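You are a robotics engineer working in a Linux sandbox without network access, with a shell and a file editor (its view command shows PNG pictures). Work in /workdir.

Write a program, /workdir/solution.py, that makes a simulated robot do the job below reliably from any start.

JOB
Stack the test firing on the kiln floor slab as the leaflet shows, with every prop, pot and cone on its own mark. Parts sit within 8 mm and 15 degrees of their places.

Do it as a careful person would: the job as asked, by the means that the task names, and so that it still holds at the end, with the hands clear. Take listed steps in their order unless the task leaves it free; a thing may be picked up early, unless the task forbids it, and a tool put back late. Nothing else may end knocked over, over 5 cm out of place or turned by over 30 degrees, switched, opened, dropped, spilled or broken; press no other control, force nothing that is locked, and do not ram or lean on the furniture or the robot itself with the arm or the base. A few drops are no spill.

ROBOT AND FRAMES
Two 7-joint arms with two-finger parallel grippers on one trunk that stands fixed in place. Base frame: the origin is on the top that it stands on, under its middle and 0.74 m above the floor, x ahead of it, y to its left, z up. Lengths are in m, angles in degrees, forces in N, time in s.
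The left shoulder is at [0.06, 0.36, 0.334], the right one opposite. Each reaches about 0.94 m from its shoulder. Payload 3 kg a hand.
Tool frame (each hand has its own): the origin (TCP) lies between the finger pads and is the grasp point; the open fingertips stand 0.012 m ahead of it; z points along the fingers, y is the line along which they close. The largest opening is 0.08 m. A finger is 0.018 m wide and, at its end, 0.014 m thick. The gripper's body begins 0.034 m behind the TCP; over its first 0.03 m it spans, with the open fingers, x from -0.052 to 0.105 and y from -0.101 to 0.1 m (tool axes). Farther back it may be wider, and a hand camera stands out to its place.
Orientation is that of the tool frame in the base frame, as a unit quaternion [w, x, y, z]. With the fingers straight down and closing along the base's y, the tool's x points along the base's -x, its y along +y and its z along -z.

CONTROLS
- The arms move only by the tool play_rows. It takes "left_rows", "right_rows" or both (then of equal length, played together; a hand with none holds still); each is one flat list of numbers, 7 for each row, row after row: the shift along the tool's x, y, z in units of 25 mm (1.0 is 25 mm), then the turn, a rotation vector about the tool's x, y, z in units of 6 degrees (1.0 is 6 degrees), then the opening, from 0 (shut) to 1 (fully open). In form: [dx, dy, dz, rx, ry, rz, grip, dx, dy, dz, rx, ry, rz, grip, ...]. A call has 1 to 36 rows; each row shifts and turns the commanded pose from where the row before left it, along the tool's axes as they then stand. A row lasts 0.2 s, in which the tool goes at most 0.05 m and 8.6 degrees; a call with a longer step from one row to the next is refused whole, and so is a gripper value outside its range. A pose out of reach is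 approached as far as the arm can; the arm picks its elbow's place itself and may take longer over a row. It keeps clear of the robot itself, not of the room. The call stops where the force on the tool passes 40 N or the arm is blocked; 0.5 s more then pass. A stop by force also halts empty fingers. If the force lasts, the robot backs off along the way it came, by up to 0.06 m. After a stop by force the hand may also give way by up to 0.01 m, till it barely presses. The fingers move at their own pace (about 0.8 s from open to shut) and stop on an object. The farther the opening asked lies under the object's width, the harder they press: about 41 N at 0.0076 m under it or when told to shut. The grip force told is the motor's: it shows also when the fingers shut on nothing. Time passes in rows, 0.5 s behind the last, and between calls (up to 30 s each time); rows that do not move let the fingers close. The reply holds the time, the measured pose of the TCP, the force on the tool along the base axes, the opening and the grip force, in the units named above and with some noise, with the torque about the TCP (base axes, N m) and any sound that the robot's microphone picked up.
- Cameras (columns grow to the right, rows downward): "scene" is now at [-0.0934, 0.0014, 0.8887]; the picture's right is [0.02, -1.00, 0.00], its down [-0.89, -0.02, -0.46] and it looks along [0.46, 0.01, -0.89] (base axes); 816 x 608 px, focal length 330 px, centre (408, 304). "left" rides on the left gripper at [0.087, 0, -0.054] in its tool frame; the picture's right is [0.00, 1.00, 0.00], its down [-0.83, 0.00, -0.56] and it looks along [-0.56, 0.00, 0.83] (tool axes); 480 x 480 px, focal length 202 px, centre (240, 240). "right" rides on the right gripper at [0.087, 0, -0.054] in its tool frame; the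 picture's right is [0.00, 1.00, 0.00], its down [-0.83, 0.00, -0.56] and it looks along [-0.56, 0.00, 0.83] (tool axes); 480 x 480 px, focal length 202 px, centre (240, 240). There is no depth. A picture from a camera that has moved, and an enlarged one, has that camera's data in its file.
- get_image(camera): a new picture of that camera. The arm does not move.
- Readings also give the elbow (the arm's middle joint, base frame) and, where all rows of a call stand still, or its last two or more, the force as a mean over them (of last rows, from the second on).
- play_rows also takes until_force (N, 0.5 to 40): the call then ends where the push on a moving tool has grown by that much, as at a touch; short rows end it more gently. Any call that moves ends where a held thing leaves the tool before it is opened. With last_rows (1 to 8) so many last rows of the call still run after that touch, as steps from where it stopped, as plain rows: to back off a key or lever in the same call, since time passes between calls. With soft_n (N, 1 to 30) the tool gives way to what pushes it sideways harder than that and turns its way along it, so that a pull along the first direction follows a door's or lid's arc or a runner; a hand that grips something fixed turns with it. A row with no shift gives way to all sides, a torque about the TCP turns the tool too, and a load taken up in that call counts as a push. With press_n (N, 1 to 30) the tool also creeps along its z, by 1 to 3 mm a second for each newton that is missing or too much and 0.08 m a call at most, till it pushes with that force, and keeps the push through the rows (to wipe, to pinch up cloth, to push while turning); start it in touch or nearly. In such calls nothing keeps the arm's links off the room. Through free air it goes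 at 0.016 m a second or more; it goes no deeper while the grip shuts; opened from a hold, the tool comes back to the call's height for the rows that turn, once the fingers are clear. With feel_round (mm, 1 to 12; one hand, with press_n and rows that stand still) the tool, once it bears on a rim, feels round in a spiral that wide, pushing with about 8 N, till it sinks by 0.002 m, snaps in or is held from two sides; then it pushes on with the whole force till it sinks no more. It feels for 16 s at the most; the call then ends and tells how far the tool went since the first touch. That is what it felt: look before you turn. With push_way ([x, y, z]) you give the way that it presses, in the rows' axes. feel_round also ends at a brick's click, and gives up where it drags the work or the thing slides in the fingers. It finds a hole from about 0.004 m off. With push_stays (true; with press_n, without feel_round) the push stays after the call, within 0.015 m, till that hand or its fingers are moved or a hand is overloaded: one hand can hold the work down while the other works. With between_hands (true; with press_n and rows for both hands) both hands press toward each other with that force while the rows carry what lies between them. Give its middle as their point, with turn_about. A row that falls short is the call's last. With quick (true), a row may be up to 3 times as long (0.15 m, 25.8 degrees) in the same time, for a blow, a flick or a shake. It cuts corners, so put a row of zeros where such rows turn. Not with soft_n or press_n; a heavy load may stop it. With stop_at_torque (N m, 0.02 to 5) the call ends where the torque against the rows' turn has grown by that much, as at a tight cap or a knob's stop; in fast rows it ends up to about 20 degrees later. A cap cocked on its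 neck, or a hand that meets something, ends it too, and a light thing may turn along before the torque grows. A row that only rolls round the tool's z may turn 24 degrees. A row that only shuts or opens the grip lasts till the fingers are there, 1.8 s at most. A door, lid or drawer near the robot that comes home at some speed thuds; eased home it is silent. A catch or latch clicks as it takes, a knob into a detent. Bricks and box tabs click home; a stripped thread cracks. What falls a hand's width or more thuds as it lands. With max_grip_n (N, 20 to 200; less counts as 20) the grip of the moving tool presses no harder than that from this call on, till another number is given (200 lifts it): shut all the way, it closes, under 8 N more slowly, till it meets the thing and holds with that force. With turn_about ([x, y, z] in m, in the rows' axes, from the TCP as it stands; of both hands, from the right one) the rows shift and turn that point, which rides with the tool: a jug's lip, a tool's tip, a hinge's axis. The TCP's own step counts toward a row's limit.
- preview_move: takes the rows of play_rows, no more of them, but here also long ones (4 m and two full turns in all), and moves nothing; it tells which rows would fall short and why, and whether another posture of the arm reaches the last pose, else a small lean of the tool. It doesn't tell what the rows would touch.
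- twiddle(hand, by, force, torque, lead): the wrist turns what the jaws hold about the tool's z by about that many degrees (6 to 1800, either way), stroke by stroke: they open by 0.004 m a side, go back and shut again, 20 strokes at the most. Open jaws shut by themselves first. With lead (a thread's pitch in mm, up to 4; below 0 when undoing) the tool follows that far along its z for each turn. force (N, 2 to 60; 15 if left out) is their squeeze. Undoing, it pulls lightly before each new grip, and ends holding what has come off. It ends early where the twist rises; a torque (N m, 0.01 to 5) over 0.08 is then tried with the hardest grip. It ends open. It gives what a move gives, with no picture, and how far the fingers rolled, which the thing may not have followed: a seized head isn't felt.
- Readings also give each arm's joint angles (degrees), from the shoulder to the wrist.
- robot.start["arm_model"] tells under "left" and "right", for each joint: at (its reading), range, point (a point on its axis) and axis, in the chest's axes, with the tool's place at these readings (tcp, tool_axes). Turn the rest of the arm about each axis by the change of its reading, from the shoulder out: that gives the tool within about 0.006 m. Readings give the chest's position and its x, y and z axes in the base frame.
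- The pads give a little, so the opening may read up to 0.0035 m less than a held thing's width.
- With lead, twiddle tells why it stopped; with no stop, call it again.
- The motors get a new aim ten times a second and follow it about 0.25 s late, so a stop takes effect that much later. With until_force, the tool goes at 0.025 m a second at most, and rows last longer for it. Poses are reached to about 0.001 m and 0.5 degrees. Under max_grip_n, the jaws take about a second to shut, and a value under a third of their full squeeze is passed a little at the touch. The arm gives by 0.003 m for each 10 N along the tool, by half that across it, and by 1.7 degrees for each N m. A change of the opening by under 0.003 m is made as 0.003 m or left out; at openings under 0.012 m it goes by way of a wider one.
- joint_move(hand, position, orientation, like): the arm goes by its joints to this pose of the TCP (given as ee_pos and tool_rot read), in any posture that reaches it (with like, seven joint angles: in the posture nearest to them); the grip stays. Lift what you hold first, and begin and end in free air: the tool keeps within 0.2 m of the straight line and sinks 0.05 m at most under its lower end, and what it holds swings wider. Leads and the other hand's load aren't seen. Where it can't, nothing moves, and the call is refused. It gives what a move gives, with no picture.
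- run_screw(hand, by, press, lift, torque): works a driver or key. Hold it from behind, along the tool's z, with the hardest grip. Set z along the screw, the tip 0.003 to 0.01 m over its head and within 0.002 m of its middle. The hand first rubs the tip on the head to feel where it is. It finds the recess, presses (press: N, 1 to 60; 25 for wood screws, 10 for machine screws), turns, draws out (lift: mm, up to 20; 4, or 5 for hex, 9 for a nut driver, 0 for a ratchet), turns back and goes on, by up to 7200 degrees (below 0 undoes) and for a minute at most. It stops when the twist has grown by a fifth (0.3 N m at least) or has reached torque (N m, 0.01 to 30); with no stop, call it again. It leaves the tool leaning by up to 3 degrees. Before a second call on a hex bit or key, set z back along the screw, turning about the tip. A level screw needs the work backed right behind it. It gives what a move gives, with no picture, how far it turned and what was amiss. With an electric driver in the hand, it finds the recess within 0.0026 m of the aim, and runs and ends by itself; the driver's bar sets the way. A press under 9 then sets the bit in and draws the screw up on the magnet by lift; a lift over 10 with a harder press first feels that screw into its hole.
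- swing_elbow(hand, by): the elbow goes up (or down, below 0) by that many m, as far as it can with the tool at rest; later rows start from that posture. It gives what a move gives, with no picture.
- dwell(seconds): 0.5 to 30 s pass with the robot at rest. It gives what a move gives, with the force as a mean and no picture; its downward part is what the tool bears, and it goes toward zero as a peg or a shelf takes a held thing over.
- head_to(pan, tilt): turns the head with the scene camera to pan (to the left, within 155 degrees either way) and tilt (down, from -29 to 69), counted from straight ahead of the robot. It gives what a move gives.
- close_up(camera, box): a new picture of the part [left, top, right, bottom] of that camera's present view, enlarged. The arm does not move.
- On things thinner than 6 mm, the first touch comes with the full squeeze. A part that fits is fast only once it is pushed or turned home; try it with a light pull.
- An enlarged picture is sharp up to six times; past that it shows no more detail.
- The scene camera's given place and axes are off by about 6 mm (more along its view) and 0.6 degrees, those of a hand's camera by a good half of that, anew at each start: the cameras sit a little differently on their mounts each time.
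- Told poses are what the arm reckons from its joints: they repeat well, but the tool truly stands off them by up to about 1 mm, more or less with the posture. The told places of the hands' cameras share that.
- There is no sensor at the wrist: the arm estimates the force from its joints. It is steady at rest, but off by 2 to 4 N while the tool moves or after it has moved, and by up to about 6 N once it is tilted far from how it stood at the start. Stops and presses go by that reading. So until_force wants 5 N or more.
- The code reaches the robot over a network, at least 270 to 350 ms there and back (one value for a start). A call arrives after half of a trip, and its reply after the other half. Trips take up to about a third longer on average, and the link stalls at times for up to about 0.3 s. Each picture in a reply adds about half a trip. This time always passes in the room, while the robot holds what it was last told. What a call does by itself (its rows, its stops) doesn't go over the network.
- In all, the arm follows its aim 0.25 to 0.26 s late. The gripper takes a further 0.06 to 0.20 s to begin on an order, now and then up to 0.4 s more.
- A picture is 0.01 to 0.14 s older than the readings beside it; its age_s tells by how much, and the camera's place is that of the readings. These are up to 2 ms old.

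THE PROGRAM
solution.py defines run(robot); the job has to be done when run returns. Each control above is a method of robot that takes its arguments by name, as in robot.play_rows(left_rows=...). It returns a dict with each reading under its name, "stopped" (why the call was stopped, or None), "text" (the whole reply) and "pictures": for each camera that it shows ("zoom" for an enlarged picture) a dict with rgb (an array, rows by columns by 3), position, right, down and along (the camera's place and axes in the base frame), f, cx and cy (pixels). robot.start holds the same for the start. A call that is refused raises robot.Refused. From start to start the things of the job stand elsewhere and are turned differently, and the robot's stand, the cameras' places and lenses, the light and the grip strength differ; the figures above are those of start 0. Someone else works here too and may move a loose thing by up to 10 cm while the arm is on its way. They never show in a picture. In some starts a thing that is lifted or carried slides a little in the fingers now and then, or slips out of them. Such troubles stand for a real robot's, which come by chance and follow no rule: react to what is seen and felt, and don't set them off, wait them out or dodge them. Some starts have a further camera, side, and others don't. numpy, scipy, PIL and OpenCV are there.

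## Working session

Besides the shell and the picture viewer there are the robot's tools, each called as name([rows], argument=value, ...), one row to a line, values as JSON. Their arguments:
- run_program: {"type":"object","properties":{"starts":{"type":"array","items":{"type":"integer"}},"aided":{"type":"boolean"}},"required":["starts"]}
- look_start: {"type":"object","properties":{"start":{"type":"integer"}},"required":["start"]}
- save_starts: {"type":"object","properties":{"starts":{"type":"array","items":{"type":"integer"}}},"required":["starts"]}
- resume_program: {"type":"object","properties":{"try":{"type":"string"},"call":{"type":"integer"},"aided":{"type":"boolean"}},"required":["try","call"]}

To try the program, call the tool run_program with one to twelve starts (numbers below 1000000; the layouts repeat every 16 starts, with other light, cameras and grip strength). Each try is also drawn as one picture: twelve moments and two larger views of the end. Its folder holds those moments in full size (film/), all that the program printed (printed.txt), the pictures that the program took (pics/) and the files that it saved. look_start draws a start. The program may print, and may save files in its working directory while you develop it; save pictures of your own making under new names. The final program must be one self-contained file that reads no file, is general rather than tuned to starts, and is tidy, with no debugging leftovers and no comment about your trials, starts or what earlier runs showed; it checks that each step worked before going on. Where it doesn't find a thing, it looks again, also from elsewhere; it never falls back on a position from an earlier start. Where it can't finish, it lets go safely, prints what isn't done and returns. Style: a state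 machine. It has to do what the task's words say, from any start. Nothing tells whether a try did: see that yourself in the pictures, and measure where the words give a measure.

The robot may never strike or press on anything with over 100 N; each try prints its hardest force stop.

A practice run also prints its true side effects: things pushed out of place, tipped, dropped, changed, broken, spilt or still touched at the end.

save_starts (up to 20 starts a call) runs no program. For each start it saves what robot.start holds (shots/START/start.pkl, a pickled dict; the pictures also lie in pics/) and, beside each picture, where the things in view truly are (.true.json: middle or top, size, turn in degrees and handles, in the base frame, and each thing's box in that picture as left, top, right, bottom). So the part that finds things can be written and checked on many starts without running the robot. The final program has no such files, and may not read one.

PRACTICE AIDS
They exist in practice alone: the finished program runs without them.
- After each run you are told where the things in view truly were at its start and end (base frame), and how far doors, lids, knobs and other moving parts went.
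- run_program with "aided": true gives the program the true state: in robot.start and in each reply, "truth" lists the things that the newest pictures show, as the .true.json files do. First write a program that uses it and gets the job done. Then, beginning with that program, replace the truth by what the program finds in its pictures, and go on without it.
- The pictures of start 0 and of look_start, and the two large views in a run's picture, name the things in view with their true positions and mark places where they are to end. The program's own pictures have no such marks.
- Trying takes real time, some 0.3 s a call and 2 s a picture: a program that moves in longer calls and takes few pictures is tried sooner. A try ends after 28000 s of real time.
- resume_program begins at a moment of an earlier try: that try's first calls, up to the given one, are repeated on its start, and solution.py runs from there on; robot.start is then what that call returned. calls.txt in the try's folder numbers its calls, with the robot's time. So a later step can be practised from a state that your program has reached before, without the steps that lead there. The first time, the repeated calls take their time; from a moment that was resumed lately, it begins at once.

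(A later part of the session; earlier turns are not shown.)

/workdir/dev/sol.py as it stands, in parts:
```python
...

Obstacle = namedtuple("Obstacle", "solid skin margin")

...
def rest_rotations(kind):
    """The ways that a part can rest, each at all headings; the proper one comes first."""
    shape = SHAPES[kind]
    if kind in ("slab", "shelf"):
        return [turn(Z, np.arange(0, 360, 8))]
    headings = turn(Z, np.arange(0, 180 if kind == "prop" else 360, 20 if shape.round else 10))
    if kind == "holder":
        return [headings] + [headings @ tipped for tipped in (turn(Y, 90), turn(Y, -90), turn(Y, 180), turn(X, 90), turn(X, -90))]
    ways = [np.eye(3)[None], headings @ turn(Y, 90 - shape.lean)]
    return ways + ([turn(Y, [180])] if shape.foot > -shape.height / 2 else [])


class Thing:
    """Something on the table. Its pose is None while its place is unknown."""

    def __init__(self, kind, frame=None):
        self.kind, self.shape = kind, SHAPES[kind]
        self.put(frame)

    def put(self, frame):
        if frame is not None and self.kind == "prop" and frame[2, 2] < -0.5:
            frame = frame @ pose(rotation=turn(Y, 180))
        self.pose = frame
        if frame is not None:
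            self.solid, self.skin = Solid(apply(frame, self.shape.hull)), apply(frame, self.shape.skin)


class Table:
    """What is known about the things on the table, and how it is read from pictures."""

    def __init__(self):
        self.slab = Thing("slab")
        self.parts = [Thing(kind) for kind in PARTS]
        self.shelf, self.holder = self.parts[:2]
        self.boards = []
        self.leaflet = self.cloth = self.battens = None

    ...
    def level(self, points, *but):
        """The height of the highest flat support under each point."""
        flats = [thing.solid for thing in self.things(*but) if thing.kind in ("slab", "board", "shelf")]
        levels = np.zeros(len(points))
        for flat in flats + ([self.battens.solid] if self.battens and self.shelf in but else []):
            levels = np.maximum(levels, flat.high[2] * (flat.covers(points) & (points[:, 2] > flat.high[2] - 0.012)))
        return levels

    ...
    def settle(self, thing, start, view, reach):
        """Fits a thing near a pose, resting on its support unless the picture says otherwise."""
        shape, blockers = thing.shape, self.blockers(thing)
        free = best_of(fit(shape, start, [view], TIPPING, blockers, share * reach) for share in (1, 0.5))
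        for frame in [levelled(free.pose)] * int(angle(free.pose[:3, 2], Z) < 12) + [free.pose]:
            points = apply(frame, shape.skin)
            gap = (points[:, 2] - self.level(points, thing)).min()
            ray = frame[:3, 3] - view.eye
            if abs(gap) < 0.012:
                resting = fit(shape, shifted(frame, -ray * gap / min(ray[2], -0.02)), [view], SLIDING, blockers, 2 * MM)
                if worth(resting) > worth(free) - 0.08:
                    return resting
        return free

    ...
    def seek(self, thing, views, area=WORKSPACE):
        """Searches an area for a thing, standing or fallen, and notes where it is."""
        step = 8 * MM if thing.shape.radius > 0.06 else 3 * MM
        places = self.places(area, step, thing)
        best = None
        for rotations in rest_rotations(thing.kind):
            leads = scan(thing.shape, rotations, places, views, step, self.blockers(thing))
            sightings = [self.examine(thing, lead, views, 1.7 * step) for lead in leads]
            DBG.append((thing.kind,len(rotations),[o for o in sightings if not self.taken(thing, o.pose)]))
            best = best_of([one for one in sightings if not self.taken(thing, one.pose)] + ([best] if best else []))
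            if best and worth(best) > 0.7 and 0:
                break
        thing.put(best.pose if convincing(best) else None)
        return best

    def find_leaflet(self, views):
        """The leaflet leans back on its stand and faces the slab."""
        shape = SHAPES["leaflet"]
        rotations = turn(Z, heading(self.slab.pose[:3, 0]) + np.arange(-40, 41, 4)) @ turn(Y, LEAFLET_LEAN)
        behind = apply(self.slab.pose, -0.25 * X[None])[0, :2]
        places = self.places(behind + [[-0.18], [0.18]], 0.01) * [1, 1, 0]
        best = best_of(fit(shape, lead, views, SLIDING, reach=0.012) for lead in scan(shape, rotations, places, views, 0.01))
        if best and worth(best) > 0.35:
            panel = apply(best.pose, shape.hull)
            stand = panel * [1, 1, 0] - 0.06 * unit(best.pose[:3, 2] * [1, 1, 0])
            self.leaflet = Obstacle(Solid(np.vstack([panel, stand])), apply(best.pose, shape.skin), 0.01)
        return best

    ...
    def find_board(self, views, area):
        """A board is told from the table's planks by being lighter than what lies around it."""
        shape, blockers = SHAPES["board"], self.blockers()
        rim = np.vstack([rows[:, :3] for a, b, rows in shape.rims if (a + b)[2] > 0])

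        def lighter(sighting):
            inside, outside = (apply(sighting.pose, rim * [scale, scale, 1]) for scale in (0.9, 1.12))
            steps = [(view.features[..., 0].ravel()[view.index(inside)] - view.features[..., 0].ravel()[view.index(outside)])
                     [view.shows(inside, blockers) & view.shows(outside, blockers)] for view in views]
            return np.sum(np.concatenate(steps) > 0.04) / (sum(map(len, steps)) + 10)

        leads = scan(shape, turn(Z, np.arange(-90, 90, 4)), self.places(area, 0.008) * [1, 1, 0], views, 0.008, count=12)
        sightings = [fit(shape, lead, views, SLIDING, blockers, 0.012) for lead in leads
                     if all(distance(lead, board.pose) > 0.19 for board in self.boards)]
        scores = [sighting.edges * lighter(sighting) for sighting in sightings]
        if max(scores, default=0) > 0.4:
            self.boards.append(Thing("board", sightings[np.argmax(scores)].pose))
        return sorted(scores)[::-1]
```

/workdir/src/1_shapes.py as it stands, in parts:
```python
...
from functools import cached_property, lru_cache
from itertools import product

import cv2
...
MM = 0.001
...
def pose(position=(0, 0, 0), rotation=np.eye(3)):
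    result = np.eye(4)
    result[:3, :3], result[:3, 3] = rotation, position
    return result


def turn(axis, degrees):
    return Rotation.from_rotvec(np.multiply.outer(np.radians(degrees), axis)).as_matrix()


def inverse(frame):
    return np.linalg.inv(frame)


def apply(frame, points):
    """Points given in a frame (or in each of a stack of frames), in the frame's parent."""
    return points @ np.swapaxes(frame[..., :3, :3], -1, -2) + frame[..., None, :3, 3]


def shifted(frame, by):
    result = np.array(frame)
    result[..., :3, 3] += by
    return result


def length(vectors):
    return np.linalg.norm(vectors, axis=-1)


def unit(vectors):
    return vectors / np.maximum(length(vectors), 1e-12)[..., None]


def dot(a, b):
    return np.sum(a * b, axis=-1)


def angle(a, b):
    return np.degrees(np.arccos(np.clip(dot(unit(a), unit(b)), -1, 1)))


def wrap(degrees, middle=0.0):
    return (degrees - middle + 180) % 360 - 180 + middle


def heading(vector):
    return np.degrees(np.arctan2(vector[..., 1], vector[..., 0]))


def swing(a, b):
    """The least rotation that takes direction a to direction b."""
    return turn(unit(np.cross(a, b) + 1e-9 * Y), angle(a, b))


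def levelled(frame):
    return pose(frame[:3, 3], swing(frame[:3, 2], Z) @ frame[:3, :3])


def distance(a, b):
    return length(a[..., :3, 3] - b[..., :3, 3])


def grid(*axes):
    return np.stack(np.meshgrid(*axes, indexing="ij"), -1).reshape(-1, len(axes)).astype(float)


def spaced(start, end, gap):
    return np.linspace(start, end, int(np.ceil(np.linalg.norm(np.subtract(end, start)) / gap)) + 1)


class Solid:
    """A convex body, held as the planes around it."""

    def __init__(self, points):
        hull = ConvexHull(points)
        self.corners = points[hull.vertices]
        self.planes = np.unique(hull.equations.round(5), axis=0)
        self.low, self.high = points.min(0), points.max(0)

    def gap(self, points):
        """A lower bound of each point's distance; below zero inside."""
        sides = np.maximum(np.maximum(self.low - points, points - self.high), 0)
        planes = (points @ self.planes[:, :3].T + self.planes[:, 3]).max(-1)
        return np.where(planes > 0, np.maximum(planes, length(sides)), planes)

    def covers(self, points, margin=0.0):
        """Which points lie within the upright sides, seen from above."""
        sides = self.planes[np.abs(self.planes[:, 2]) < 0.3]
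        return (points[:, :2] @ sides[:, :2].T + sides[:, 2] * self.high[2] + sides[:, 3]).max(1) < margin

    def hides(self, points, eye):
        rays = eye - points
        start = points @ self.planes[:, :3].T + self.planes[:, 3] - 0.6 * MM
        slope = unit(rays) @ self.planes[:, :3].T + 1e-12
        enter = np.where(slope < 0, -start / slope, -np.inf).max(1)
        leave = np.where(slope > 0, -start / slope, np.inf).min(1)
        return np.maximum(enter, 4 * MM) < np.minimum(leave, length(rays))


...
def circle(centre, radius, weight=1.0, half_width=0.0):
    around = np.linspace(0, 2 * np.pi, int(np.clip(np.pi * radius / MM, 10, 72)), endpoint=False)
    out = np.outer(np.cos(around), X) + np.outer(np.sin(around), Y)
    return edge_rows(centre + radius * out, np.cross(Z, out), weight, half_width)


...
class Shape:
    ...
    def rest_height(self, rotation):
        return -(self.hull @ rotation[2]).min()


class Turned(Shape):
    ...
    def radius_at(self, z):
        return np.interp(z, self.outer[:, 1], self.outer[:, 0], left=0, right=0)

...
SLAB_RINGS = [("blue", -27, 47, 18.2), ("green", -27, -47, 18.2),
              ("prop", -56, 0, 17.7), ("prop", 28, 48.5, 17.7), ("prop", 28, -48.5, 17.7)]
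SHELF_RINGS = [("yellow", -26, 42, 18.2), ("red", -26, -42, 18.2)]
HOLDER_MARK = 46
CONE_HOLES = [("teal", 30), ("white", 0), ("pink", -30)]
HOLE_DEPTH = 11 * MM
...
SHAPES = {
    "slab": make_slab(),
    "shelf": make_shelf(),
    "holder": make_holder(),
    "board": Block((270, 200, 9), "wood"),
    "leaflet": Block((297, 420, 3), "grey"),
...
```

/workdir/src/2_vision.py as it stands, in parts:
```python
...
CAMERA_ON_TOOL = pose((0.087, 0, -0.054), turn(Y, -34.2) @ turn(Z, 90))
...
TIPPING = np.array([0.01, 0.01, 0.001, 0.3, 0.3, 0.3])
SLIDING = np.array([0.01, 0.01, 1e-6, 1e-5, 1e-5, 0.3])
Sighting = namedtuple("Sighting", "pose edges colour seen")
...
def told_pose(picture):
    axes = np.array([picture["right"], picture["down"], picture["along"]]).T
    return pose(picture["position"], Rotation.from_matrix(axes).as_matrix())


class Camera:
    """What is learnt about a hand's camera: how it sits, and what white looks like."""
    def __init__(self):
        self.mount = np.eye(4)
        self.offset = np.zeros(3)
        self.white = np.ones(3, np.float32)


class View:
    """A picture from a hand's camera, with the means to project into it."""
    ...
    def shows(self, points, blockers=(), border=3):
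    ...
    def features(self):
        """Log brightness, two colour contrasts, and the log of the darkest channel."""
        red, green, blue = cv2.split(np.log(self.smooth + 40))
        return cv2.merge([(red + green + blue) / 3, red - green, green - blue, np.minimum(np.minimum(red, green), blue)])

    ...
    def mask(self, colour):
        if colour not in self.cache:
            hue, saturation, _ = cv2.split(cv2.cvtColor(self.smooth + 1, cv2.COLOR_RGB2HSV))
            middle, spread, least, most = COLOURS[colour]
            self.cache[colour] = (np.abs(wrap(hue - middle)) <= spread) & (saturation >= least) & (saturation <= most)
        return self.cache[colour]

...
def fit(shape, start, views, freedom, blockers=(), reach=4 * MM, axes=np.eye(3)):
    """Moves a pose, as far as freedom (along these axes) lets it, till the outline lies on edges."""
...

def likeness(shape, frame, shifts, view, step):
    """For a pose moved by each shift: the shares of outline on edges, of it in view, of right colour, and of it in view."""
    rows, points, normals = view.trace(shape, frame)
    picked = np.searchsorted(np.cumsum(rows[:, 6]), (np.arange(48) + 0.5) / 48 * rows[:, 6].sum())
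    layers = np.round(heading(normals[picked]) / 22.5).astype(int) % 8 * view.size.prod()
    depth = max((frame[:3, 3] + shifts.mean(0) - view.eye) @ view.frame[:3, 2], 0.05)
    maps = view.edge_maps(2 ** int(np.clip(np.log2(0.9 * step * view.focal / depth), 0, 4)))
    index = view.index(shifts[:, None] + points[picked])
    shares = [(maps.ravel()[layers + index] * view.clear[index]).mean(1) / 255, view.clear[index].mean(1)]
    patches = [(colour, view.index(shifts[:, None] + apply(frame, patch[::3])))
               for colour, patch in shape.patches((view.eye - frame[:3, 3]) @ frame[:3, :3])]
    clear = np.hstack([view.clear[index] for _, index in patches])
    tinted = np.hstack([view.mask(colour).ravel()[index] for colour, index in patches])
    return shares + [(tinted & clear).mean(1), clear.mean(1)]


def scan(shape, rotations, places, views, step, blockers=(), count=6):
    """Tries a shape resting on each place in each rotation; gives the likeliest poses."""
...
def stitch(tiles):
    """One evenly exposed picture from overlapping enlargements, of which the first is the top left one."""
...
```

```bash
cd /workdir && python3 - <<'EOF'
s=open('src/1_shapes.py').read()
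s=s.replace('''    result = np.eye(4)
    result[:3, :3], result[:3, 3] = rotation, position
    return result''','''    result = np.zeros(np.broadcast_shapes(np.shape(position)[:-1], np.shape(rotation)[:-2]) + (4, 4))
    result[..., :3, :3], result[..., :3, 3], result[..., 3, 3] = rotation, position, 1
    return result''')
a=s.index("class Solid:"); b=s.index("    def gap(")
s=s[:a]+'''class Solid:
    """A convex body, held as the planes around it."""

    def __init__(self, points):
        self.hull = ConvexHull(points)
        self.corners = points[self.hull.vertices]
        self.planes = np.unique(self.hull.equations.round(5), axis=0)
        self.low, self.high = points.min(0), points.max(0)

    @cached_property
    def sides(self):
        return ConvexHull(self.corners[:, :2]).equations

    def ribs(self, gap):
        """Points along the edges."""
        pairs = np.unique(np.sort(self.hull.simplices[:, [[0, 1], [1, 2], [2, 0]]].reshape(-1, 2)), axis=0)
        return np.vstack([self.corners] + [spaced(a, b, gap)[1:-1] for a, b in self.hull.points[pairs]])

'''+s[b:]
a=s.index("    def covers("); b=s.index("    def hides(")
s=s[:a]+'''    def covers(self, points, margin=0.0):
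        """Which points lie within the outline, seen from above."""
        return (points[:, :2] @ self.sides[:, :2].T + self.sides[:, 2]).max(1) < margin

'''+s[b:]
s=s.replace('''class Solid:''','''def padded(points, margin):
    return (points[:, None] + grid(*[(-margin, margin)] * 3)).reshape(-1, 3)


class Solid:''',1)
s=s.replace("from itertools import product\n","from itertools import islice, product\n")
open('src/1_shapes.py','w').write(s)
s=open('src/2_vision.py').read()
s=s.replace('''        self.offset = np.zeros(3)
''','''        self.offset = np.zeros(3)
''')
s=s.replace('''def likeness(''','''def camouflage(shape, frame, views):
    """The share of a pose's near surroundings that has the shape's own colour."""
    around = apply(frame, shape.skin + 0.012 * unit(shape.skin * [1, 1, 0]))
    tints = np.concatenate([view.mask(shape.colour).ravel()[view.index(around[view.shows(around)])] for view in views])
    return tints.sum() / max(len(tints), 1)


def likeness(''')
open('src/2_vision.py','w').write(s)
EOF
cat > src/3_table.py <<'EOF'


# ---------------------------------------------------------------- the table's contents

LEAFLET_LEAN = 61
BATTEN_TOP = 0.029
PARTS = ["shelf", "holder", "blue", "green", "red", "yellow", "teal", "pink", "white", "prop", "prop", "prop"]
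WORKSPACE = Solid(grid((0.0, 0.85), (-0.7, 0.7), (0, 1)))

Obstacle = namedtuple("Obstacle", "solid skin margin")
Mark = namedtuple("Mark", "kind support x y rise")

# The leaflet's steps, in order.
MARKS = [*(Mark(kind, "slab", x * MM, y * MM, 0) for kind, x, y, _ in SLAB_RINGS),
         Mark("shelf", "slab", 0, 0, SHAPES["prop"].height),
         Mark("holder", "shelf", HOLDER_MARK * MM, 0, 0),
         *(Mark(kind, "holder", 0, y * MM, -HOLE_DEPTH) for kind, y in CONE_HOLES),
         *(Mark(kind, "shelf", x * MM, y * MM, 0) for kind, x, y, _ in SHELF_RINGS)]


def worth(sighting):
    return sighting.edges * min(sighting.colour / 0.8, 1) * min(sighting.seen / 0.35, 1)


def best_of(sightings):
    return max(sightings, key=worth, default=Sighting(None, 0.0, 0.0, 0.0))


def near(frame, reach):
    """The area within reach of a pose."""
    return Solid(padded(frame[None, :3, 3], reach))


def overlap(a, b, margin):
    return a.solid.covers(b.skin, margin).any() or b.solid.covers(a.skin, margin).any()


def rest_rotations(kind):
    """The ways that a part can rest, each at all headings; the proper one comes first."""
    shape = SHAPES[kind]
    if kind in ("slab", "shelf"):
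        return [turn(Z, np.arange(0, 360, 8))]
    headings = turn(Z, np.arange(0, 180 if kind == "prop" else 360, 20 if shape.round else 10))
    if kind == "holder":
        return [headings @ tipped for tipped in (np.eye(3), *turn(Y, [90, -90, 180]), *turn(X, [90, -90]))]
    ways = [np.eye(3)[None], headings @ turn(Y, 90 - shape.lean)]
    return ways + ([turn(Y, [180])] if shape.foot > -shape.height / 2 else [])


class Thing:
    """Something on the table. Its pose is None while its place is unknown."""

    def __init__(self, kind, frame=None):
        self.kind, self.shape = kind, SHAPES[kind]
        self.put(frame)

    def put(self, frame):
        self.pose = frame
        if frame is not None:
            self.solid, self.skin = Solid(apply(frame, self.shape.hull)), apply(frame, self.shape.skin)

    def tilt(self, frame):
        tilt = angle(frame[:3, 2], Z)
        return min(tilt, 180 - tilt) if self.kind == "prop" else tilt

    def sits_at(self, goal):
        off = (self.pose - goal)[:3, 3]
        askew = 0 if self.shape.round else angle(self.pose[:3, 0], goal[:3, 0])
        return length(off[:2]) < 5 * MM and abs(off[2]) < 4 * MM and max(askew, self.tilt(self.pose)) < 8


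class Table:
    """What is known about the things on the table, and how it is read from pictures."""

    def __init__(self):
        self.slab = Thing("slab")
        self.parts = [Thing(kind) for kind in PARTS]
        self.shelf, self.holder = self.parts[:2]
        self.boards = []
        self.leaflet = self.cloth = self.battens = self.shelf_home = None
        self.vacant = []

    def things(self, *but):
        return [thing for thing in (self.slab, *self.boards, *self.parts) if thing.pose is not None and thing not in but]

    def loose(self, *but):
        return [thing for thing in self.parts if thing.pose is not None and thing not in but]

    def missing(self):
        return [thing for thing in (self.slab, *self.parts) if thing.pose is None]

    def obstacles(self, *but):
        fixed = [self.leaflet, self.cloth, None if self.shelf in but else self.battens]
        return [Obstacle(thing.solid, thing.skin, 1.5 * MM) for thing in self.things(*but)] + [one for one in fixed if one]

    def blockers(self, *but):
        return [obstacle.solid for obstacle in self.obstacles(*but)]

    def support(self, mark):
        return getattr(self, mark.support)

    def goal(self, mark):
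        support = self.support(mark)
        height = (support.shape.height + SHAPES[mark.kind].height) / 2 + mark.rise
        return levelled(support.pose @ pose([mark.x, mark.y, height]))

    def holder_of(self, mark):
        """The part that sits on a mark, if any."""
        if self.support(mark).pose is None:
            return None
        return next((part for part in self.loose() if part.kind == mark.kind and part.sits_at(self.goal(mark))), None)

    def open_marks(self):
        return [mark for mark in MARKS if not self.holder_of(mark)]

    def topmost(self, thing):
        """The thing itself, or the highest of what lies on it."""
        above = [other for other in self.loose(thing)
                 if other.solid.low[2] > thing.solid.low[2] + 2 * MM and overlap(thing, other, -5 * MM)]
        return self.topmost(above[-1]) if above else thing

    def intruder(self, thing, mark):
        """Another part that stands in the way of a thing coming down on a mark."""
        placed = Thing(thing.kind, self.goal(mark))
        return next((other for other in self.loose(thing, self.support(mark))
                     if other.solid.high[2] > placed.solid.low[2] + 5 * MM and overlap(placed, other, 1 * MM)), None)

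    def level(self, points, *but):
        """The height of the highest flat support under each point."""
        flats = [(thing.solid, thing.pose[2, 3] + thing.shape.height / 2 - HOLE_DEPTH * (thing is self.holder))
                 for thing in self.things(*but) if not thing.shape.round and thing.tilt(thing.pose) < 3]
        levels = np.zeros(len(points))
        for solid, top in flats + ([(self.battens.solid, BATTEN_TOP)] if self.battens and self.shelf in but else []):
            levels = np.maximum(levels, top * (solid.covers(points) & (points[:, 2] > top - 0.012)))
        return levels

    def places(self, area, gap, *but):
        points = grid(spaced(area.low[0], area.high[0], gap), spaced(area.low[1], area.high[1], gap), [1.0])
        points = points[area.covers(points, 1 * MM)]
        return np.c_[points[:, :2], self.level(points, *but)]

    def settle(self, thing, start, view, reach):
        """Fits a thing near a pose, resting on its support unless the picture says otherwise."""
        shape, blockers = thing.shape, self.blockers(thing)
        free = best_of(fit(shape, start, [view], TIPPING, blockers, share * reach) for share in (1, 0.5))
        for frame in [levelled(free.pose)] * int(thing.tilt(free.pose) < 12) + [free.pose]:
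            points = apply(frame, shape.skin)
            gap = (points[:, 2] - self.level(points - 3 * MM * unit((points - frame[:3, 3]) * [1, 1, 0]), thing)).min()
            ray = frame[:3, 3] - view.eye
            rested = shifted(frame, -ray * gap / min(ray[2], -0.02) * (abs(gap) < 0.012))
            resting = fit(shape, rested, [view], SLIDING, blockers, 2 * MM)
            if worth(resting) > worth(free) - 0.08:
                return resting
        return free

    def examine(self, thing, start, views, reach=5 * MM):
        """Fits a thing in each of the two views that show it best; both must bear it out."""
        skin, blockers = apply(start, thing.shape.skin), self.blockers(thing)
        shares = {view: view.shows(skin, blockers).mean() for view in views}
        showing = sorted((view for view in views if shares[view] > 0.25),
                         key=lambda view: length(view.eye - start[:3, 3]) / view.focal / shares[view])
        sightings = [self.settle(thing, start, view, reach) for view in showing[:2]]
        if not any(one.seen for one in sightings):
            return Sighting(start, 0.0, 0.0, 0.0)
        edges, colour = np.average([one[1:3] for one in sightings], 0, [one.seen ** 2 for one in sightings])
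        return best_of(sightings)._replace(edges=edges, colour=colour)

    def possible(self, thing, frame):
        """Whether a pose is neither inside something else nor a place twice seen to be vacant."""
        solids = [other.solid for other in self.things(thing)] + ([self.leaflet.solid] if self.leaflet else [])
        return (all(solid.gap(frame[:3, 3]) > 1 * MM for solid in solids)
                and sum(kind == thing.kind and distance(frame, place) < 0.02 for kind, place in self.vacant) < 2)

    def seek(self, thing, views, area):
        """Searches an area for a thing, standing or fallen, and notes where it is."""
        step = 8 * MM if thing.shape.radius > 0.06 else 3 * MM
        places, blockers = self.places(area, step, thing), self.blockers(thing)
        if thing is self.shelf:
            on_props = near(self.slab.pose, 0.04).covers(places)
            places = np.vstack([places, places[on_props] + Z * SHAPES["prop"].height])
        best, best_rank = None, 0.0
        for way, rotations in enumerate(rest_rotations(thing.kind)):
            for lead in scan(thing.shape, rotations, places, views, step, blockers):
                sighting = self.examine(thing, lead, views, 1.7 * step)
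                merit = worth(sighting) - 0.12 * (way > 0)
                rank = merit - 0.2 * camouflage(thing.shape, sighting.pose, views)
                if merit > 0.5 and rank > best_rank and self.possible(thing, sighting.pose):
                    best, best_rank = sighting.pose, rank
            if best_rank > (0.7 if thing.kind == "white" else 0.55):
                break
        note("seek", thing.kind, best_rank, best)  #D
        thing.put(best)
        return best is not None

    def track(self, thing, views):
        """Measures a thing again in close views, and searches them if it has moved; forgets it if it is gone."""
        last = thing.pose
        sighting = self.examine(thing, last, views)
        if worth(sighting) < 0.7:
            starts = [shifted(last, 5 * MM * way) for way in (X, -X, Y, -Y, Z, -Z)]
            sighting = best_of([sighting] + [self.examine(thing, start, views) for start in starts])
        note("track", thing.kind, sighting, (sighting.pose - last)[:3, 3] / MM)  #D
        if worth(sighting) > 0.55:
            thing.put(sighting.pose)
        elif not self.seek(thing, views, near(last, 0.13)):
            self.vacant.append((thing.kind, last))
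        return thing.pose is not None

    def review(self, things, views):
        """Forgets the places of those things that the views show to have moved."""
        for thing in things:
            sighting = self.examine(thing, thing.pose, views)
            if sighting.seen > 0.7 and worth(sighting) < 0.6: note("review", thing.kind, sighting)  #D
            if sighting.seen > 0.7 and (worth(sighting) < 0.42 or distance(sighting.pose, thing.pose) > 8 * MM):
                note("gone", thing.kind, sighting, distance(sighting.pose, thing.pose) / MM)  #D
                thing.put(None)

    def realign(self, support, frame):
        """Takes a new measure of a support as a correction for the whole stack."""
        change = frame @ inverse(support.pose)
        for thing in [self.slab] + [part for part in self.loose() if self.slab.solid.covers(part.pose[None, :3, 3])[0]]:
            thing.put(change @ thing.pose)

    def find_flat(self, kind, rotations, area, height, views, count=6):
        """Sightings of a large shape that rests at a known height."""
        places = self.places(area, 8 * MM) * [1, 1, 0] + Z * height
        return [fit(SHAPES[kind], lead, views, SLIDING, self.blockers(), 0.012)
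                for lead in scan(SHAPES[kind], rotations, places, views, 8 * MM, count=count)]

    def find_leaflet(self, views):
        """The leaflet leans back on its stand and faces the slab."""
        shape = SHAPES["leaflet"]
        rotations = turn(Z, heading(self.slab.pose[:3, 0]) + np.arange(-40, 41, 4)) @ turn(Y, LEAFLET_LEAN)
        self.leaflet = None
        best = best_of(self.find_flat("leaflet", rotations, near(self.slab.pose @ pose(-0.22 * X), 0.15), 0, views))
        note("leaflet", best)  #D
        if worth(best) > 0.3:
            panel = apply(best.pose, shape.hull)
            stand = panel * [1, 1, 0] - 0.06 * unit(best.pose[:3, 2] * [1, 1, 0])
            self.leaflet = Obstacle(Solid(np.vstack([panel, stand])), apply(best.pose, shape.skin), 8 * MM)

    def find_cloth(self, views):
        """The heap of yellow cloth: all that stands on the table and looks like cloth from every side."""
        xs, ys = (spaced(WORKSPACE.low[k], WORKSPACE.high[k], 8 * MM) for k in (0, 1))
        points = grid(xs, ys, np.arange(0.01, 0.115, 0.01))
        yes, no = np.zeros((2, len(points)), bool)
        for view in views:
            index = view.index(points)
            tinted = cv2.morphologyEx(view.mask("cloth").astype(np.uint8), cv2.MORPH_CLOSE, np.ones((9, 9))).ravel()[index] > 0
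            yes |= view.clear[index] & tinted
            no |= view.clear[index] & ~tinted & ~self.leaflet.solid.hides(points, view.eye)
        columns = np.cumprod((yes & ~no).reshape(len(xs), len(ys), -1), axis=2).astype(np.uint8)
        wide = cv2.morphologyEx(columns[..., 0], cv2.MORPH_OPEN, cv2.getStructuringElement(cv2.MORPH_ELLIPSE, (9, 9)))
        count, labels = cv2.connectedComponents(wide)
        if count > 1:
            largest = labels == 1 + np.bincount(labels.ravel())[1:].argmax()
            heap = points[(columns * largest[..., None]).ravel() > 0]
            solid = Solid(np.vstack([heap, heap * [1, 1, 0]]))
            self.cloth = Obstacle(solid, solid.corners, 0.0)

    def find_battens(self, views):
        """The shelf is kept on two battens, which it hides."""
        best = best_of(self.examine(self.shelf, one.pose, views)
                       for one in self.find_flat("shelf", rest_rotations("shelf")[0], WORKSPACE, BATTEN_TOP, views, 3))
        note("battens", best)  #D
        if worth(best) > 0.5:
            self.shelf.put(best.pose)
            self.shelf_home = pose([*best.pose[:2, 3], BATTEN_TOP + self.shelf.shape.height / 2], levelled(best.pose)[:3, :3])
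            rim = circle(np.r_[best.pose[:2, 3], BATTEN_TOP], 0.075)[::3, :3]
            self.battens = Obstacle(Solid(np.vstack([rim, rim * [1, 1, 0]])), rim, 1.5 * MM)

    def find_board(self, views, area):
        """A board is told from the table's planks by being lighter than what lies around it."""
        rim = np.vstack([rows[:, :3] for a, b, rows in SHAPES["board"].rims if (a + b)[2] > 0])
        blockers = self.blockers()

        def merit(sighting):
            inside, outside = (apply(sighting.pose, rim * [scale, scale, 1]) for scale in (0.9, 1.12))
            steps = []
            for view in views:
                brightness = view.features[..., 0].ravel()
                shown = view.shows(inside, blockers) & view.shows(outside, blockers)
                steps += list(brightness[view.index(inside[shown])] - brightness[view.index(outside[shown])])
            apart = all(distance(sighting.pose, board.pose) > 0.19 for board in self.boards)
            return apart * (0.3 + sighting.edges) * np.sum(np.array(steps) > 0.03) / (len(steps) + 10)

        best = max(self.find_flat("board", turn(Z, np.arange(-90, 90, 4)), area, 0, views, 12), key=merit, default=None)
        note("board", best and merit(best), best)  #D
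        if best and merit(best) > 0.5:
            self.boards.append(Thing("board", best.pose))

    def take_stock(self, views, everywhere):
        """Brings the places of all things up to date from views of the whole table."""
        self.review([self.slab] + self.loose(), views)
        if self.slab.pose is None and not self.seek(self.slab, views, WORKSPACE):
            return
        if self.battens is None:
            self.find_battens(views)
        if self.battens and not self.boards:
            self.find_board(views, near(self.shelf_home, 0.09))
        if len(self.boards) < 2:
            self.find_board(views, WORKSPACE)
        busy = Solid(padded(np.vstack([solid.corners for solid in self.blockers()]), 0.11))
        for thing in self.missing():
            self.seek(thing, views, WORKSPACE if everywhere else busy)
EOF
cat > src/4_arms.py <<'EOF'


# ---------------------------------------------------------------- arms

DOWN = np.diag([-1.0, 1.0, -1.0])
UPPER_ARM, FOREARM, WRIST = np.array([[0.0825, 0, 0.316], [-0.0825, 0, 0.384], [-0.088, 0, 0.207]])
# The joints are kept in these ranges, clear of their stops and of the stretched elbow and wrist.
JOINT_LOW, JOINT_HIGH = np.array([[-110, -80, -90, 45, -150, 14, -200], [110, 88, 90, 167, 150, 168, 110]], float)
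HAND_FOCAL, HAND_PIXELS = 202, 480

Hand = namedtuple("Hand", "body fingers skin")


class Setback(Exception):
    """A step did not work out; the job recovers from it and tries again."""


@lru_cache(maxsize=None)
def hand_model(opening_mm):
    """The gripper in its tool frame, each part drawn out backward over the way it comes in."""
    def part(points):
        return Solid(np.vstack([points, points - [0, 0, 65]]) * MM)

    def across(section, half):
        return part(np.array([[x, y, z] for x, z in section for y in (-half, half)], float))

    body = [across([(-21, -34), (21, -34), (-32, -100), (32, -100)], 102),
            across([(99, -53), (115, -73), (76, -68), (25, -90)], 17),
            across([(-55, -49), (-20, -49)], 17),
            across([(-48, -100), (48, -100)], 48)]
    fingers = [Solid(np.array([[x, side * (opening_mm / 2 + y), z] for y, z in section for x in (-9, 9)]) * MM)
               for side in (-1, 1) for section in ([(0, 12), (14.5, 12), (14.5, -34), (0, -34)],
                                                   [(14.5, -6), (26.5, -25), (26.5, -34), (10, -34)])]
    skin = np.vstack([solid.ribs(0.01) for solid in fingers] + [solid.ribs(0.025) for solid in body])
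    return Hand(body, fingers, skin)


class Link:
    """The robot and its latest readings."""

    def __init__(self, robot):
        self.robot, self.readings = robot, dict(robot.start)

    def call(self, control, **arguments):
        try:
            reply = getattr(self.robot, control)(**arguments)
        except self.robot.Refused as refusal:
            raise Setback(f"{control} was refused ({refusal})") from refusal
        self.readings.update(reply)
        return reply


class Arm:
    """One arm with its gripper and camera."""

    def __init__(self, link, name):
        self.link, self.name = link, name
        self.side = 1 if name == "left" else -1
        self.signs = np.where(np.arange(7) % 2, 1, -self.side)
        self.shoulder = np.add(link.readings["chest position"], link.readings["arm_model"][name]["point"][0])
        self.camera = Camera()
        self.offsets = []
        self.grip = 1.0

    @property
    def tool(self):
        w, *vector = self.link.readings[self.name + "_tool_rot"]
        return pose(self.link.readings[self.name + "_ee_pos"], Rotation.from_quat([*vector, w]).as_matrix())

    @property
    def joints(self):
        return np.array(self.link.readings[self.name + "_joint angles"])

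    @property
    def width(self):
        return self.link.readings[self.name + "_width"]

    def chain(self, joints):
        """The elbow's and the wrist's place and the tool's pose at these joint angles."""
        turns = [turn(Y if k % 2 else Z, joints[..., k] * self.signs[k]) for k in range(7)]
        upper = turns[0] @ turns[1] @ turns[2]
        hand = upper @ turns[3] @ turns[4] @ turns[5]
        elbow = self.shoulder + upper @ UPPER_ARM
        wrist = elbow + upper @ turns[3] @ FOREARM
        return elbow, wrist, pose(wrist + hand @ WRIST, hand @ turns[6])

    def posture(self, tools):
        """The joint angles for these tool poses, with the elbow straight up."""
        along, closing = tools[..., :3, 2], tools[..., :3, 1]
        flange = tools[..., :3, 3] - WRIST[2] * along - self.shoulder
        upper, fore = length(UPPER_ARM), length(FOREARM)
        forearm = unit(flange * [1, 1, 0]) - 0.3 * Z
        for _ in range(8):
            wrist = flange + WRIST[0] * unit(forearm - dot(forearm, along)[..., None] * along)
            span = np.clip(length(wrist), fore - upper + MM, fore + upper - MM)
            lean = angle(wrist, Z) - angle(UPPER_ARM, Z) - np.degrees(np.arccos((upper ** 2 + span ** 2 - fore ** 2) / (2 * upper * span)))
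            bend = angle(UPPER_ARM, FOREARM) + np.degrees(np.arccos((span ** 2 - upper ** 2 - fore ** 2) / (2 * upper * fore)))
            axes = turn(Z, heading(wrist)) @ turn(Y, lean + bend)
            forearm = axes[..., 2]
        hinge = unit(np.cross(forearm, along))
        twist = np.degrees(np.arctan2(-dot(hinge, axes[..., 0]), dot(hinge, axes[..., 1])))
        roll = np.degrees(np.arctan2(-dot(closing, np.cross(hinge, along)), dot(closing, hinge)))
        joints = np.stack([heading(wrist), lean, 0 * lean, bend, twist, angle(forearm, along), roll], -1) * self.signs
        return wrap(joints, (JOINT_LOW + JOINT_HIGH) / 2)

    def strain(self, joints, tools):
        """A cost that grows near the ends of the joints' ranges; infinite where the pose isn't reached."""
        spare = np.minimum(joints - JOINT_LOW, JOINT_HIGH - joints)
        reached = (spare > 0).all(-1) & (distance(self.chain(joints)[2], tools) < 2 * MM)
        return np.where(reached, 0.3 * (np.clip(1 - spare / 15, 0, 1) ** 2).sum(-1), np.inf)

    def column(self):
        solid = Solid(np.vstack([circle(self.shoulder * [1, 1, share], 0.085)[::6, :3] for share in (0, 1.2)]))
        return Obstacle(solid, solid.corners, 0.02)

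    def obstacles(self):
        """This arm as it stands in the way of the other."""
        elbow, wrist, tool = self.chain(self.joints)
        solids = [Solid(padded(np.array(ends), 0.08)) for ends in ((self.shoulder, elbow), (elbow, wrist))]
        solids.append(Solid(np.vstack([apply(tool, hand_model(80).skin), padded(wrist[None], 0.08)])))
        return [Obstacle(solid, solid.corners, 0.03) for solid in solids] + [self.column()]

    def rooms(self, joints, tools, opening, obstacles, load=np.empty((0, 3))):
        """For each posture, the room left to the table and to each obstacle beyond its margin."""
        hand = hand_model(round(opening / MM))
        points = apply(tools, np.vstack([hand.skin, load]))
        low, high = points.min(1), points.max(1)
        elbow, wrist, _ = self.chain(joints)
        flange = tools[:, :3, 3] - WRIST[2] * tools[:, :3, 2]
        links = np.concatenate([np.linspace(elbow, wrist, 9, axis=1), np.linspace(wrist, flange, 3, axis=1)], 1)
        rooms = [low[:, 2] - 1.5 * MM]
        for solid, skin, margin in obstacles:
            room = solid.gap(links).min(1) - 0.08
            close = ((low < solid.high + margin + 0.02) & (high > solid.low - margin - 0.02)).all(1)
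            if close.any():
                local = apply(inverse(tools[close]), skin)
                room[close] = np.min([room[close], solid.least_gap(points[close], margin + 0.02)]
                                     + [part.least_gap(local, margin + 0.02) for part in hand.body + hand.fingers], 0)
            rooms.append(room - margin)
        return np.transpose(rooms)

    def play(self, steps, **options):
        rows = [float(value) for step in steps for value in (*step, self.grip)]
        return self.link.call("play_rows", **{self.name + "_rows": rows}, **options)["stopped"]

    def open(self, opening):
        self.grip = min(opening / 0.08, 1.0)
        self.play(np.zeros((2, 6)))

    def shut(self, force):
        self.grip = 0.0
        self.play(np.zeros((2, 6)), max_grip_n=force)

    def glide(self, target, step=0.015, **options):
        """Moves the tool straight to a pose, by so much in each row; tells whether it got there."""
        change = inverse(self.tool) @ target
        spin = Rotation.from_matrix(change[:3, :3]).as_rotvec(degrees=True)
        count = int(np.clip(np.ceil(max(length(change[:3, 3]) / step, length(spin) / 4)), 1, 34))
        shifts = turn(unit(spin), -length(spin) * np.arange(count) / count) @ change[:3, 3]
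        steps = [[*shift / count / 0.025, *spin / count / 6] for shift in shifts]
        stopped = self.play(steps + [[0] * 6], **options)
        if stopped or distance(self.tool, target) > 1.2 * MM: note("glide", stopped, (self.tool - target)[:3, 3] / MM)  #D
        return not stopped and distance(self.tool, target) < 4 * MM

    def move(self, target, step=0.015, **options):
        if not self.glide(target, step, **options):
            raise Setback(f"the {self.name} hand was stopped on its way")

    def swing_to(self, joints):
        """Moves by the joints, which keeps the elbow where it was planned."""
        target = self.chain(joints)[2]
        *vector, w = Rotation.from_matrix(target[:3, :3]).as_quat().tolist()
        stopped = self.link.call("joint_move", hand=self.name, position=target[:3, 3].tolist(),
                                 orientation=[w, *vector], like=joints.tolist())["stopped"]
        if stopped or np.abs(self.joints - joints).max() > 3: note("swing", stopped, joints, self.joints)  #D
        if stopped or distance(self.tool, target) > 0.01:
            raise Setback(f"the {self.name} arm was stopped on its way")

    def enlarge(self, left, top, size):
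        box = [int(left), int(top), int(left + size), int(top + size)]
        picture = self.link.call("close_up", camera=self.name, box=box)["pictures"]["zoom"]
        self.offsets.append((told_pose(picture) @ inverse(CAMERA_ON_TOOL) - self.tool)[:3, 3])
        self.camera.offset = np.median(self.offsets, 0)
        return picture

    def look(self, points):
        """An enlarged view that takes in these points."""
        local = apply(inverse(self.tool @ CAMERA_ON_TOOL @ self.camera.mount), points)
        pixels = np.clip(local[:, :2] / np.maximum(local[:, 2:], 0.01) * HAND_FOCAL + HAND_PIXELS / 2, 0, HAND_PIXELS)
        size = int(np.clip(np.ptp(pixels, axis=0).max(), HAND_PIXELS / 6, HAND_PIXELS))
        left, top = np.clip((pixels.min(0) + pixels.max(0) - size) / 2, 0, HAND_PIXELS - size).astype(int)
        return View(self.enlarge(left, top, size), self.camera, self.width)

    def overview(self):
        """A wide view in fine detail, put together from four enlargements."""
        self.open(0.08)
        tiles = [self.enlarge(left, top, 160) for top in (0, 156) for left in (82, 238)]
        return View(stitch(tiles), self.camera, self.width)
EOF
cat > src/5_planner.py <<'EOF'


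# ---------------------------------------------------------------- planning

PAD_CENTRE = 3.3 * MM
STAND_OFF = pose(-0.065 * Z)
LIFT = 0.045
HEADINGS = np.arange(0, 360, 15)
PITCHES = (0, -15, 15, -30, 30, -38, 38, -45, 45, -52, 52)
# Heights above the foot, in mm, at which the pads take a round part; the best comes first.
GRIP_HEIGHTS = {"blue": (25, 30, 15), "green": (18.7, 24), "yellow": (21, 26, 14), "red": (32, 35, 17),
                "prop": (43, 17, 50, 10), **{colour: (22.5, 25) for colour, _ in CONE_HOLES}}
# How far the hand may lean when it sets a part on its mark.
MARK_PITCH = {"holder": 15, **{colour: 0 for colour, _ in CONE_HOLES}}

Grip = namedtuple("Grip", "point closing width opening cost")
Transfer = namedtuple("Transfer", "cost arm thing grip pitch grasp goal mark")
Route = namedtuple("Route", "start joints")


def grips(thing):
    """Where the fingers can take a thing as it lies, in the thing's own frame."""
    shape, up = thing.shape, thing.pose[2, :3]
    spokes = turn(Z, HEADINGS) @ X
    if thing.kind == "shelf":
        # One finger goes into the hole and the other to the rim.
        return [Grip(0.0465 * out + Z * z * MM, sign * out, 0.059, 0.069, cost)
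                for out in spokes for sign in (-1, 1) for z, cost in ((-3.3, 0), (6.5, 3))]
    if thing.kind == "holder":
        flat = [Grip(np.array([0, y, z]) * MM, sign * X, 0.028, 0.038, abs(y) / 30 + (z != 3.7))
                for y in (0, -15, 15, -32, 32) for z in (3.7, 6.5, -6.5) for sign in (-1, 1)]
        edgewise = [Grip(Y * y * MM + 5 * MM * up, sign * Z, 0.016, 0.026, 1) for y in (-38, 38) for sign in (-1, 1)]
        return [grip for grip in flat + edgewise if abs(grip.closing @ up) < 0.6]
    lying = abs(up[2]) < 0.7
    closings = [sign * unit(np.cross(Z, up)) for sign in (-1, 1)] if lying else spokes
    found = []
    for (rank, height), above, play in product(enumerate(GRIP_HEIGHTS[thing.kind]), (0, 4, 8) if lying else (0,), (10, 5)):
        z = height * MM - shape.height / 2
        width = 2 * shape.radius_at(z + np.arange(-8, 9) * MM).max()
        found += [Grip(Z * z + above * MM * unit(up * [1, 1, 0]), closing, width, 2 * shape.radius + play * MM,
                       0.4 * rank + (above / 6) ** 2 + 2 * (play < 10)) for closing in closings]
    return found


def quarter_turns(thing, rotation):
    """How many quarter turns about the fingers' axis it takes to set a thing upright."""
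    up = rotation[2]
    if up[2] > 0.7 or (thing.kind == "prop" and up[2] < -0.7):
        return 0
    return 1 if (up[2] > -0.7 if thing.shape.round else abs(up[1]) > 0.7) else 2


def at_rest(thing, rotation):
    """The nearest rotation in which a thing can be put down."""
    up = rotation[2]
    if thing.shape.round and abs(up[2]) < 0.7:
        wanted = unit(up * [1, 1, 0]) + Z * np.tan(np.radians(thing.shape.lean))
    else:
        axis = 2 if thing.shape.round else np.abs(up).argmax()
        wanted = np.eye(3)[axis] * np.sign(up[axis])
    return swing(rotation @ wanted, Z) @ rotation


class Planner:
    """Chooses grasps, places to put things down, and paths."""

    def __init__(self, table, arms):
        self.table, self.arms = table, arms

    def costs(self, arm, thing, tools, opening):
        """What speaks against each tool pose for taking or leaving a thing; infinite if it can't be used."""
        joints = arm.posture(tools)
        costs = arm.strain(joints, tools)
        for nearby in (tools @ STAND_OFF, shifted(tools, 2 * LIFT * Z)):
            other = arm.posture(nearby)
            costs += arm.strain(other, nearby) + np.where(np.abs(other - joints).max(1) > 45, np.inf, 0)
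        usable = np.isfinite(costs) & (tools[:, 2, 2] < -0.3)
        if usable.any():
            obstacles, eyes = self.table.obstacles(thing), (tools[usable] @ CAMERA_ON_TOOL)[:, :3, 3]
            rooms = arm.rooms(joints[usable], tools[usable], opening, obstacles + [one.column() for one in self.arms])
            costs[usable] += (np.where(rooms > 0, 1.5 * np.clip(1 - rooms / 0.012, 0, 1) ** 2, np.inf).sum(1)
                              + sum(one.solid.hides(tools[usable, :3, 3], eyes) for one in obstacles))
        return np.where(usable, costs, np.inf)

    def picks(self, thing):
        """The usable ways to take a thing, cheapest first."""
        found = {}
        options = grips(thing)
        for arm, opening in product(self.arms, {grip.opening for grip in options}):
            choices = list(product([grip for grip in options if grip.opening == opening], PITCHES))
            closing = np.array([grip.closing for grip, _ in choices]) @ thing.pose[:3, :3].T
            up = (thing.pose[:3, :3] @ at_rest(thing, thing.pose[:3, :3]).T)[:, 2] if not quarter_turns(thing, thing.pose) else Z
            sideways = unit(np.cross(closing, -up))
            rotations = np.stack([sideways, closing, np.cross(sideways, closing)], -1) @ turn(Y, [pitch for _, pitch in choices])
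            tools = pose(apply(thing.pose, np.array([grip.point for grip, _ in choices])), rotations) @ pose(-PAD_CENTRE * Z)
            skin = apply(inverse(tools), thing.skin)
            clear = np.min([part.least_gap(skin, 0.01) for part in hand_model(0).body], 0) > 2 * MM
            costs = np.full(len(tools), np.inf)
            costs[clear] = self.costs(arm, thing, tools[clear], opening)
            costs += np.abs(arm.posture(tools) - arm.joints).sum(1) / 1000
            for (grip, pitch), tool, cost in zip(choices, tools, costs):
                cost += grip.cost + (pitch / 30) ** 2
                spun = thing.shape.round and abs(thing.pose[2, 2]) >= 0.7
                key = (arm, pitch, opening, *grip.point, *(() if spun else grip.closing))
                if cost < (found[key].cost if key in found else np.inf):
                    found[key] = Transfer(cost, arm, thing, grip, pitch, inverse(thing.pose) @ tool, None, None)
        return sorted(found.values(), key=lambda pick: pick.cost)

    def releases(self, pick, goals):
        """The usable ways to leave a thing that was taken in this way at one of the goals, cheapest first."""
        costs = pick.cost + self.costs(pick.arm, pick.thing, goals @ pick.grasp, pick.grip.opening)
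        return [pick._replace(cost=costs[k], goal=goals[k]) for k in np.argsort(costs) if np.isfinite(costs[k])]

    def onto_mark(self, pick, mark):
        """The best way to bring a thing that was taken in this way onto a mark, or None."""
        thing, goal = pick.thing, self.table.goal(mark)
        rotations = turn(Z, HEADINGS) @ at_rest(thing, thing.pose[:3, :3]) if thing.shape.round else goal[None, :3, :3]
        return next(iter(self.releases(pick._replace(mark=mark), pose(goal[:3, 3], rotations))), None)

    def spots(self, thing, avoid=None):
        """Flat, free places between the things on the table, the roomiest first."""
        table, reach = self.table, max(thing.shape.radius, thing.shape.height / 2)
        solids = [solid for solid in table.blockers(thing) if solid.high[2] > 0.012]
        top = Solid(np.vstack([one.skin for one in (table.slab, *table.boards)] + [table.leaflet.solid.corners]))
        places = table.places(top, 0.02, thing)
        ring = circle(Z, reach + 0.015)[:, :3]
        flat = np.ptp(table.level((places[:, None] + ring).reshape(-1, 3), thing).reshape(len(places), -1), axis=1) < 2 * MM
        room = np.min([solid.gap(places + 5 * MM * Z) for solid in solids], 0)
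        handy = np.min([np.abs(length((places - arm.shoulder)[:, :2]) - 0.5) for arm in self.arms], 0)
        usable = flat & (places[:, 2] < 0.012) & (room > reach + 0.02)
        if avoid is not None:
            usable &= length((places - avoid)[:, :2]) > 0.13
        chosen = []
        for place in places[usable][np.argsort((0.2 * handy - room)[usable])]:
            if len(chosen) < 8 and all(length(place - other) > 0.045 for other in chosen):
                chosen.append(place)
        return np.reshape(chosen, (-1, 3))

    def onto_spots(self, pick, rotation, spots):
        """The usable ways to put a thing down on a free spot, resting as in this rotation."""
        thing = pick.thing
        if thing is self.table.shelf:
            spots = self.table.shelf_home[None, :3, 3] - Z * thing.shape.height / 2
        rotation = at_rest(thing, rotation)
        goals = pose(spots[:, None] + Z * thing.shape.rest_height(rotation), turn(Z, HEADINGS[::2]) @ rotation)
        return self.releases(pick._replace(mark=None), goals.reshape(-1, 4, 4)) if len(spots) else []

    def stagings(self, thing, picks, turns, avoid=None):
        """Unlike ways to a free spot that bring a thing so many quarter turns (0 or 1) nearer to upright."""
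        rotation, spots = thing.pose[:3, :3], self.spots(thing, avoid)
        turned = ((pick, rotation @ turn(pick.grip.closing, by)) for pick in picks for by in {90 * turns, -90 * turns})
        ways = (self.onto_spots(pick, after, spots) for pick, after in turned
                if quarter_turns(thing, after) == quarter_turns(thing, rotation) - turns)
        chosen, axis = [], 2 if thing.shape.round else 0
        for way in sorted((way for some in islice(filter(None, ways), 8) for way in some), key=lambda way: way.cost):
            if all(distance(way.goal, other.goal) > 0.1 or angle(way.goal[:3, axis], other.goal[:3, axis]) > 50 for other in chosen):
                chosen.append(way)
        return chosen

    def plan(self, thing, mark, detours=1):
        """The next transfer on a thing's way to a mark: onto it, or to a spot where it can be taken better."""
        picks, start = self.picks(thing), thing.pose
        fallen = quarter_turns(thing, start) > 0
        best = None
        for pick in [] if fallen else picks:
            if abs(pick.pitch) <= MARK_PITCH.get(thing.kind, 30) and (best is None or pick.cost < best.cost):
                best = min(filter(None, [best, self.onto_mark(pick, mark)]), key=lambda way: way.cost, default=None)
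        if best:
            return best
        for turns in [1] * fallen + [0] * detours:
            for way in self.stagings(thing, picks, turns)[:8]:
                thing.put(way.goal)
                onward = self.plan(thing, mark, detours - (turns == 0))
                thing.put(start)
                if onward:
                    return way
        return None

    def aside(self, thing, avoid):
        """A transfer that takes a thing well away from a point, or None."""
        return next(iter(self.stagings(thing, self.picks(thing), 0, avoid)), None)

    def vantage(self, arm, point, yaw, pitch, away):
        """A free tool pose, near this yaw, from which the camera sees a point clear of the fingers."""
        yaws = yaw + np.array(sorted(range(-60, 61, 10), key=abs))
        rotations = turn(Z, np.tile(yaws, 2)) @ DOWN @ turn(Y, pitch)
        sight = np.repeat([away, away + 0.07], len(yaws))[:, None] * (turn(Y, -12) @ Z) + CAMERA_ON_TOOL[:3, 3]
        tools = pose(point, rotations) @ pose(-sight)
        joints = arm.posture(tools)
        free = (arm.strain(joints, tools) < 0.2) & (arm.rooms(joints, tools, 0.08, self.surroundings(arm)).min(1) > 0.015)
        return tools[free.argmax()] if free.any() else None

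    def surroundings(self, arm, *but):
        other = self.arms[arm is self.arms[0]]
        return self.table.obstacles(*but) + other.obstacles() + [arm.column()]

    def route(self, arm, target, held=None):
        """The lowest clear way to a pose: straight up, across by the joints, and straight down."""
        obstacles = self.surroundings(arm, held)
        load = apply(inverse(arm.tool), held.skin) if held else np.empty((0, 3))
        best, most = None, 0.0
        for floor in (0.0, 0.12, 0.15, 0.18, 0.21, 0.25, 0.3, 0.36, 0.42):
            start, end = (shifted(frame, Z * max(floor - frame[2, 3], 0)) for frame in (arm.tool, target))
            first, last = arm.joints + wrap(arm.posture(start) - arm.posture(arm.tool)), arm.posture(end)
            if not np.isfinite(arm.strain(last, end)):
                continue
            joints = np.linspace(first, last, 2 + int(np.abs(last - first).max() / 5 + distance(start, end) / 0.012))
            room = arm.rooms(joints, arm.chain(joints)[2], arm.width, obstacles, load).min()
            if room > most + 2 * MM * (best is not None):
                legs = 1 + int(np.abs(last - first)[:6].max() / 70)
                best, most = Route(start, np.linspace(first, last, legs + 1)[1:]), room
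            if most > 0.016:
                break
        return best
EOF
python3 - <<'EOF'
s=open('/workdir/src/1_shapes.py').read()
s=s.replace('''    def covers(self''','''    def least_gap(self, clouds, limit):
        """The least gap of each cloud of points, or the limit where all are farther off."""
        gaps = np.full(clouds.shape[:-1], float(limit))
        close = ((clouds > self.low - limit) & (clouds < self.high + limit)).all(-1)
        gaps[close] = self.gap(clouds[close])
        return gaps.min(-1)

    def covers(self''')
s=s.replace('''def levelled(frame):
    return pose(frame[:3, 3], swing(frame[:3, 2], Z) @ frame[:3, :3])''','''def levelled(frame):
    return pose(frame[:3, 3], swing(frame[:3, 2], np.copysign(Z, frame[2, 2])) @ frame[:3, :3])''')
open('/workdir/src/1_shapes.py','w').write(s)
EOF
```

```text
(no output)
```

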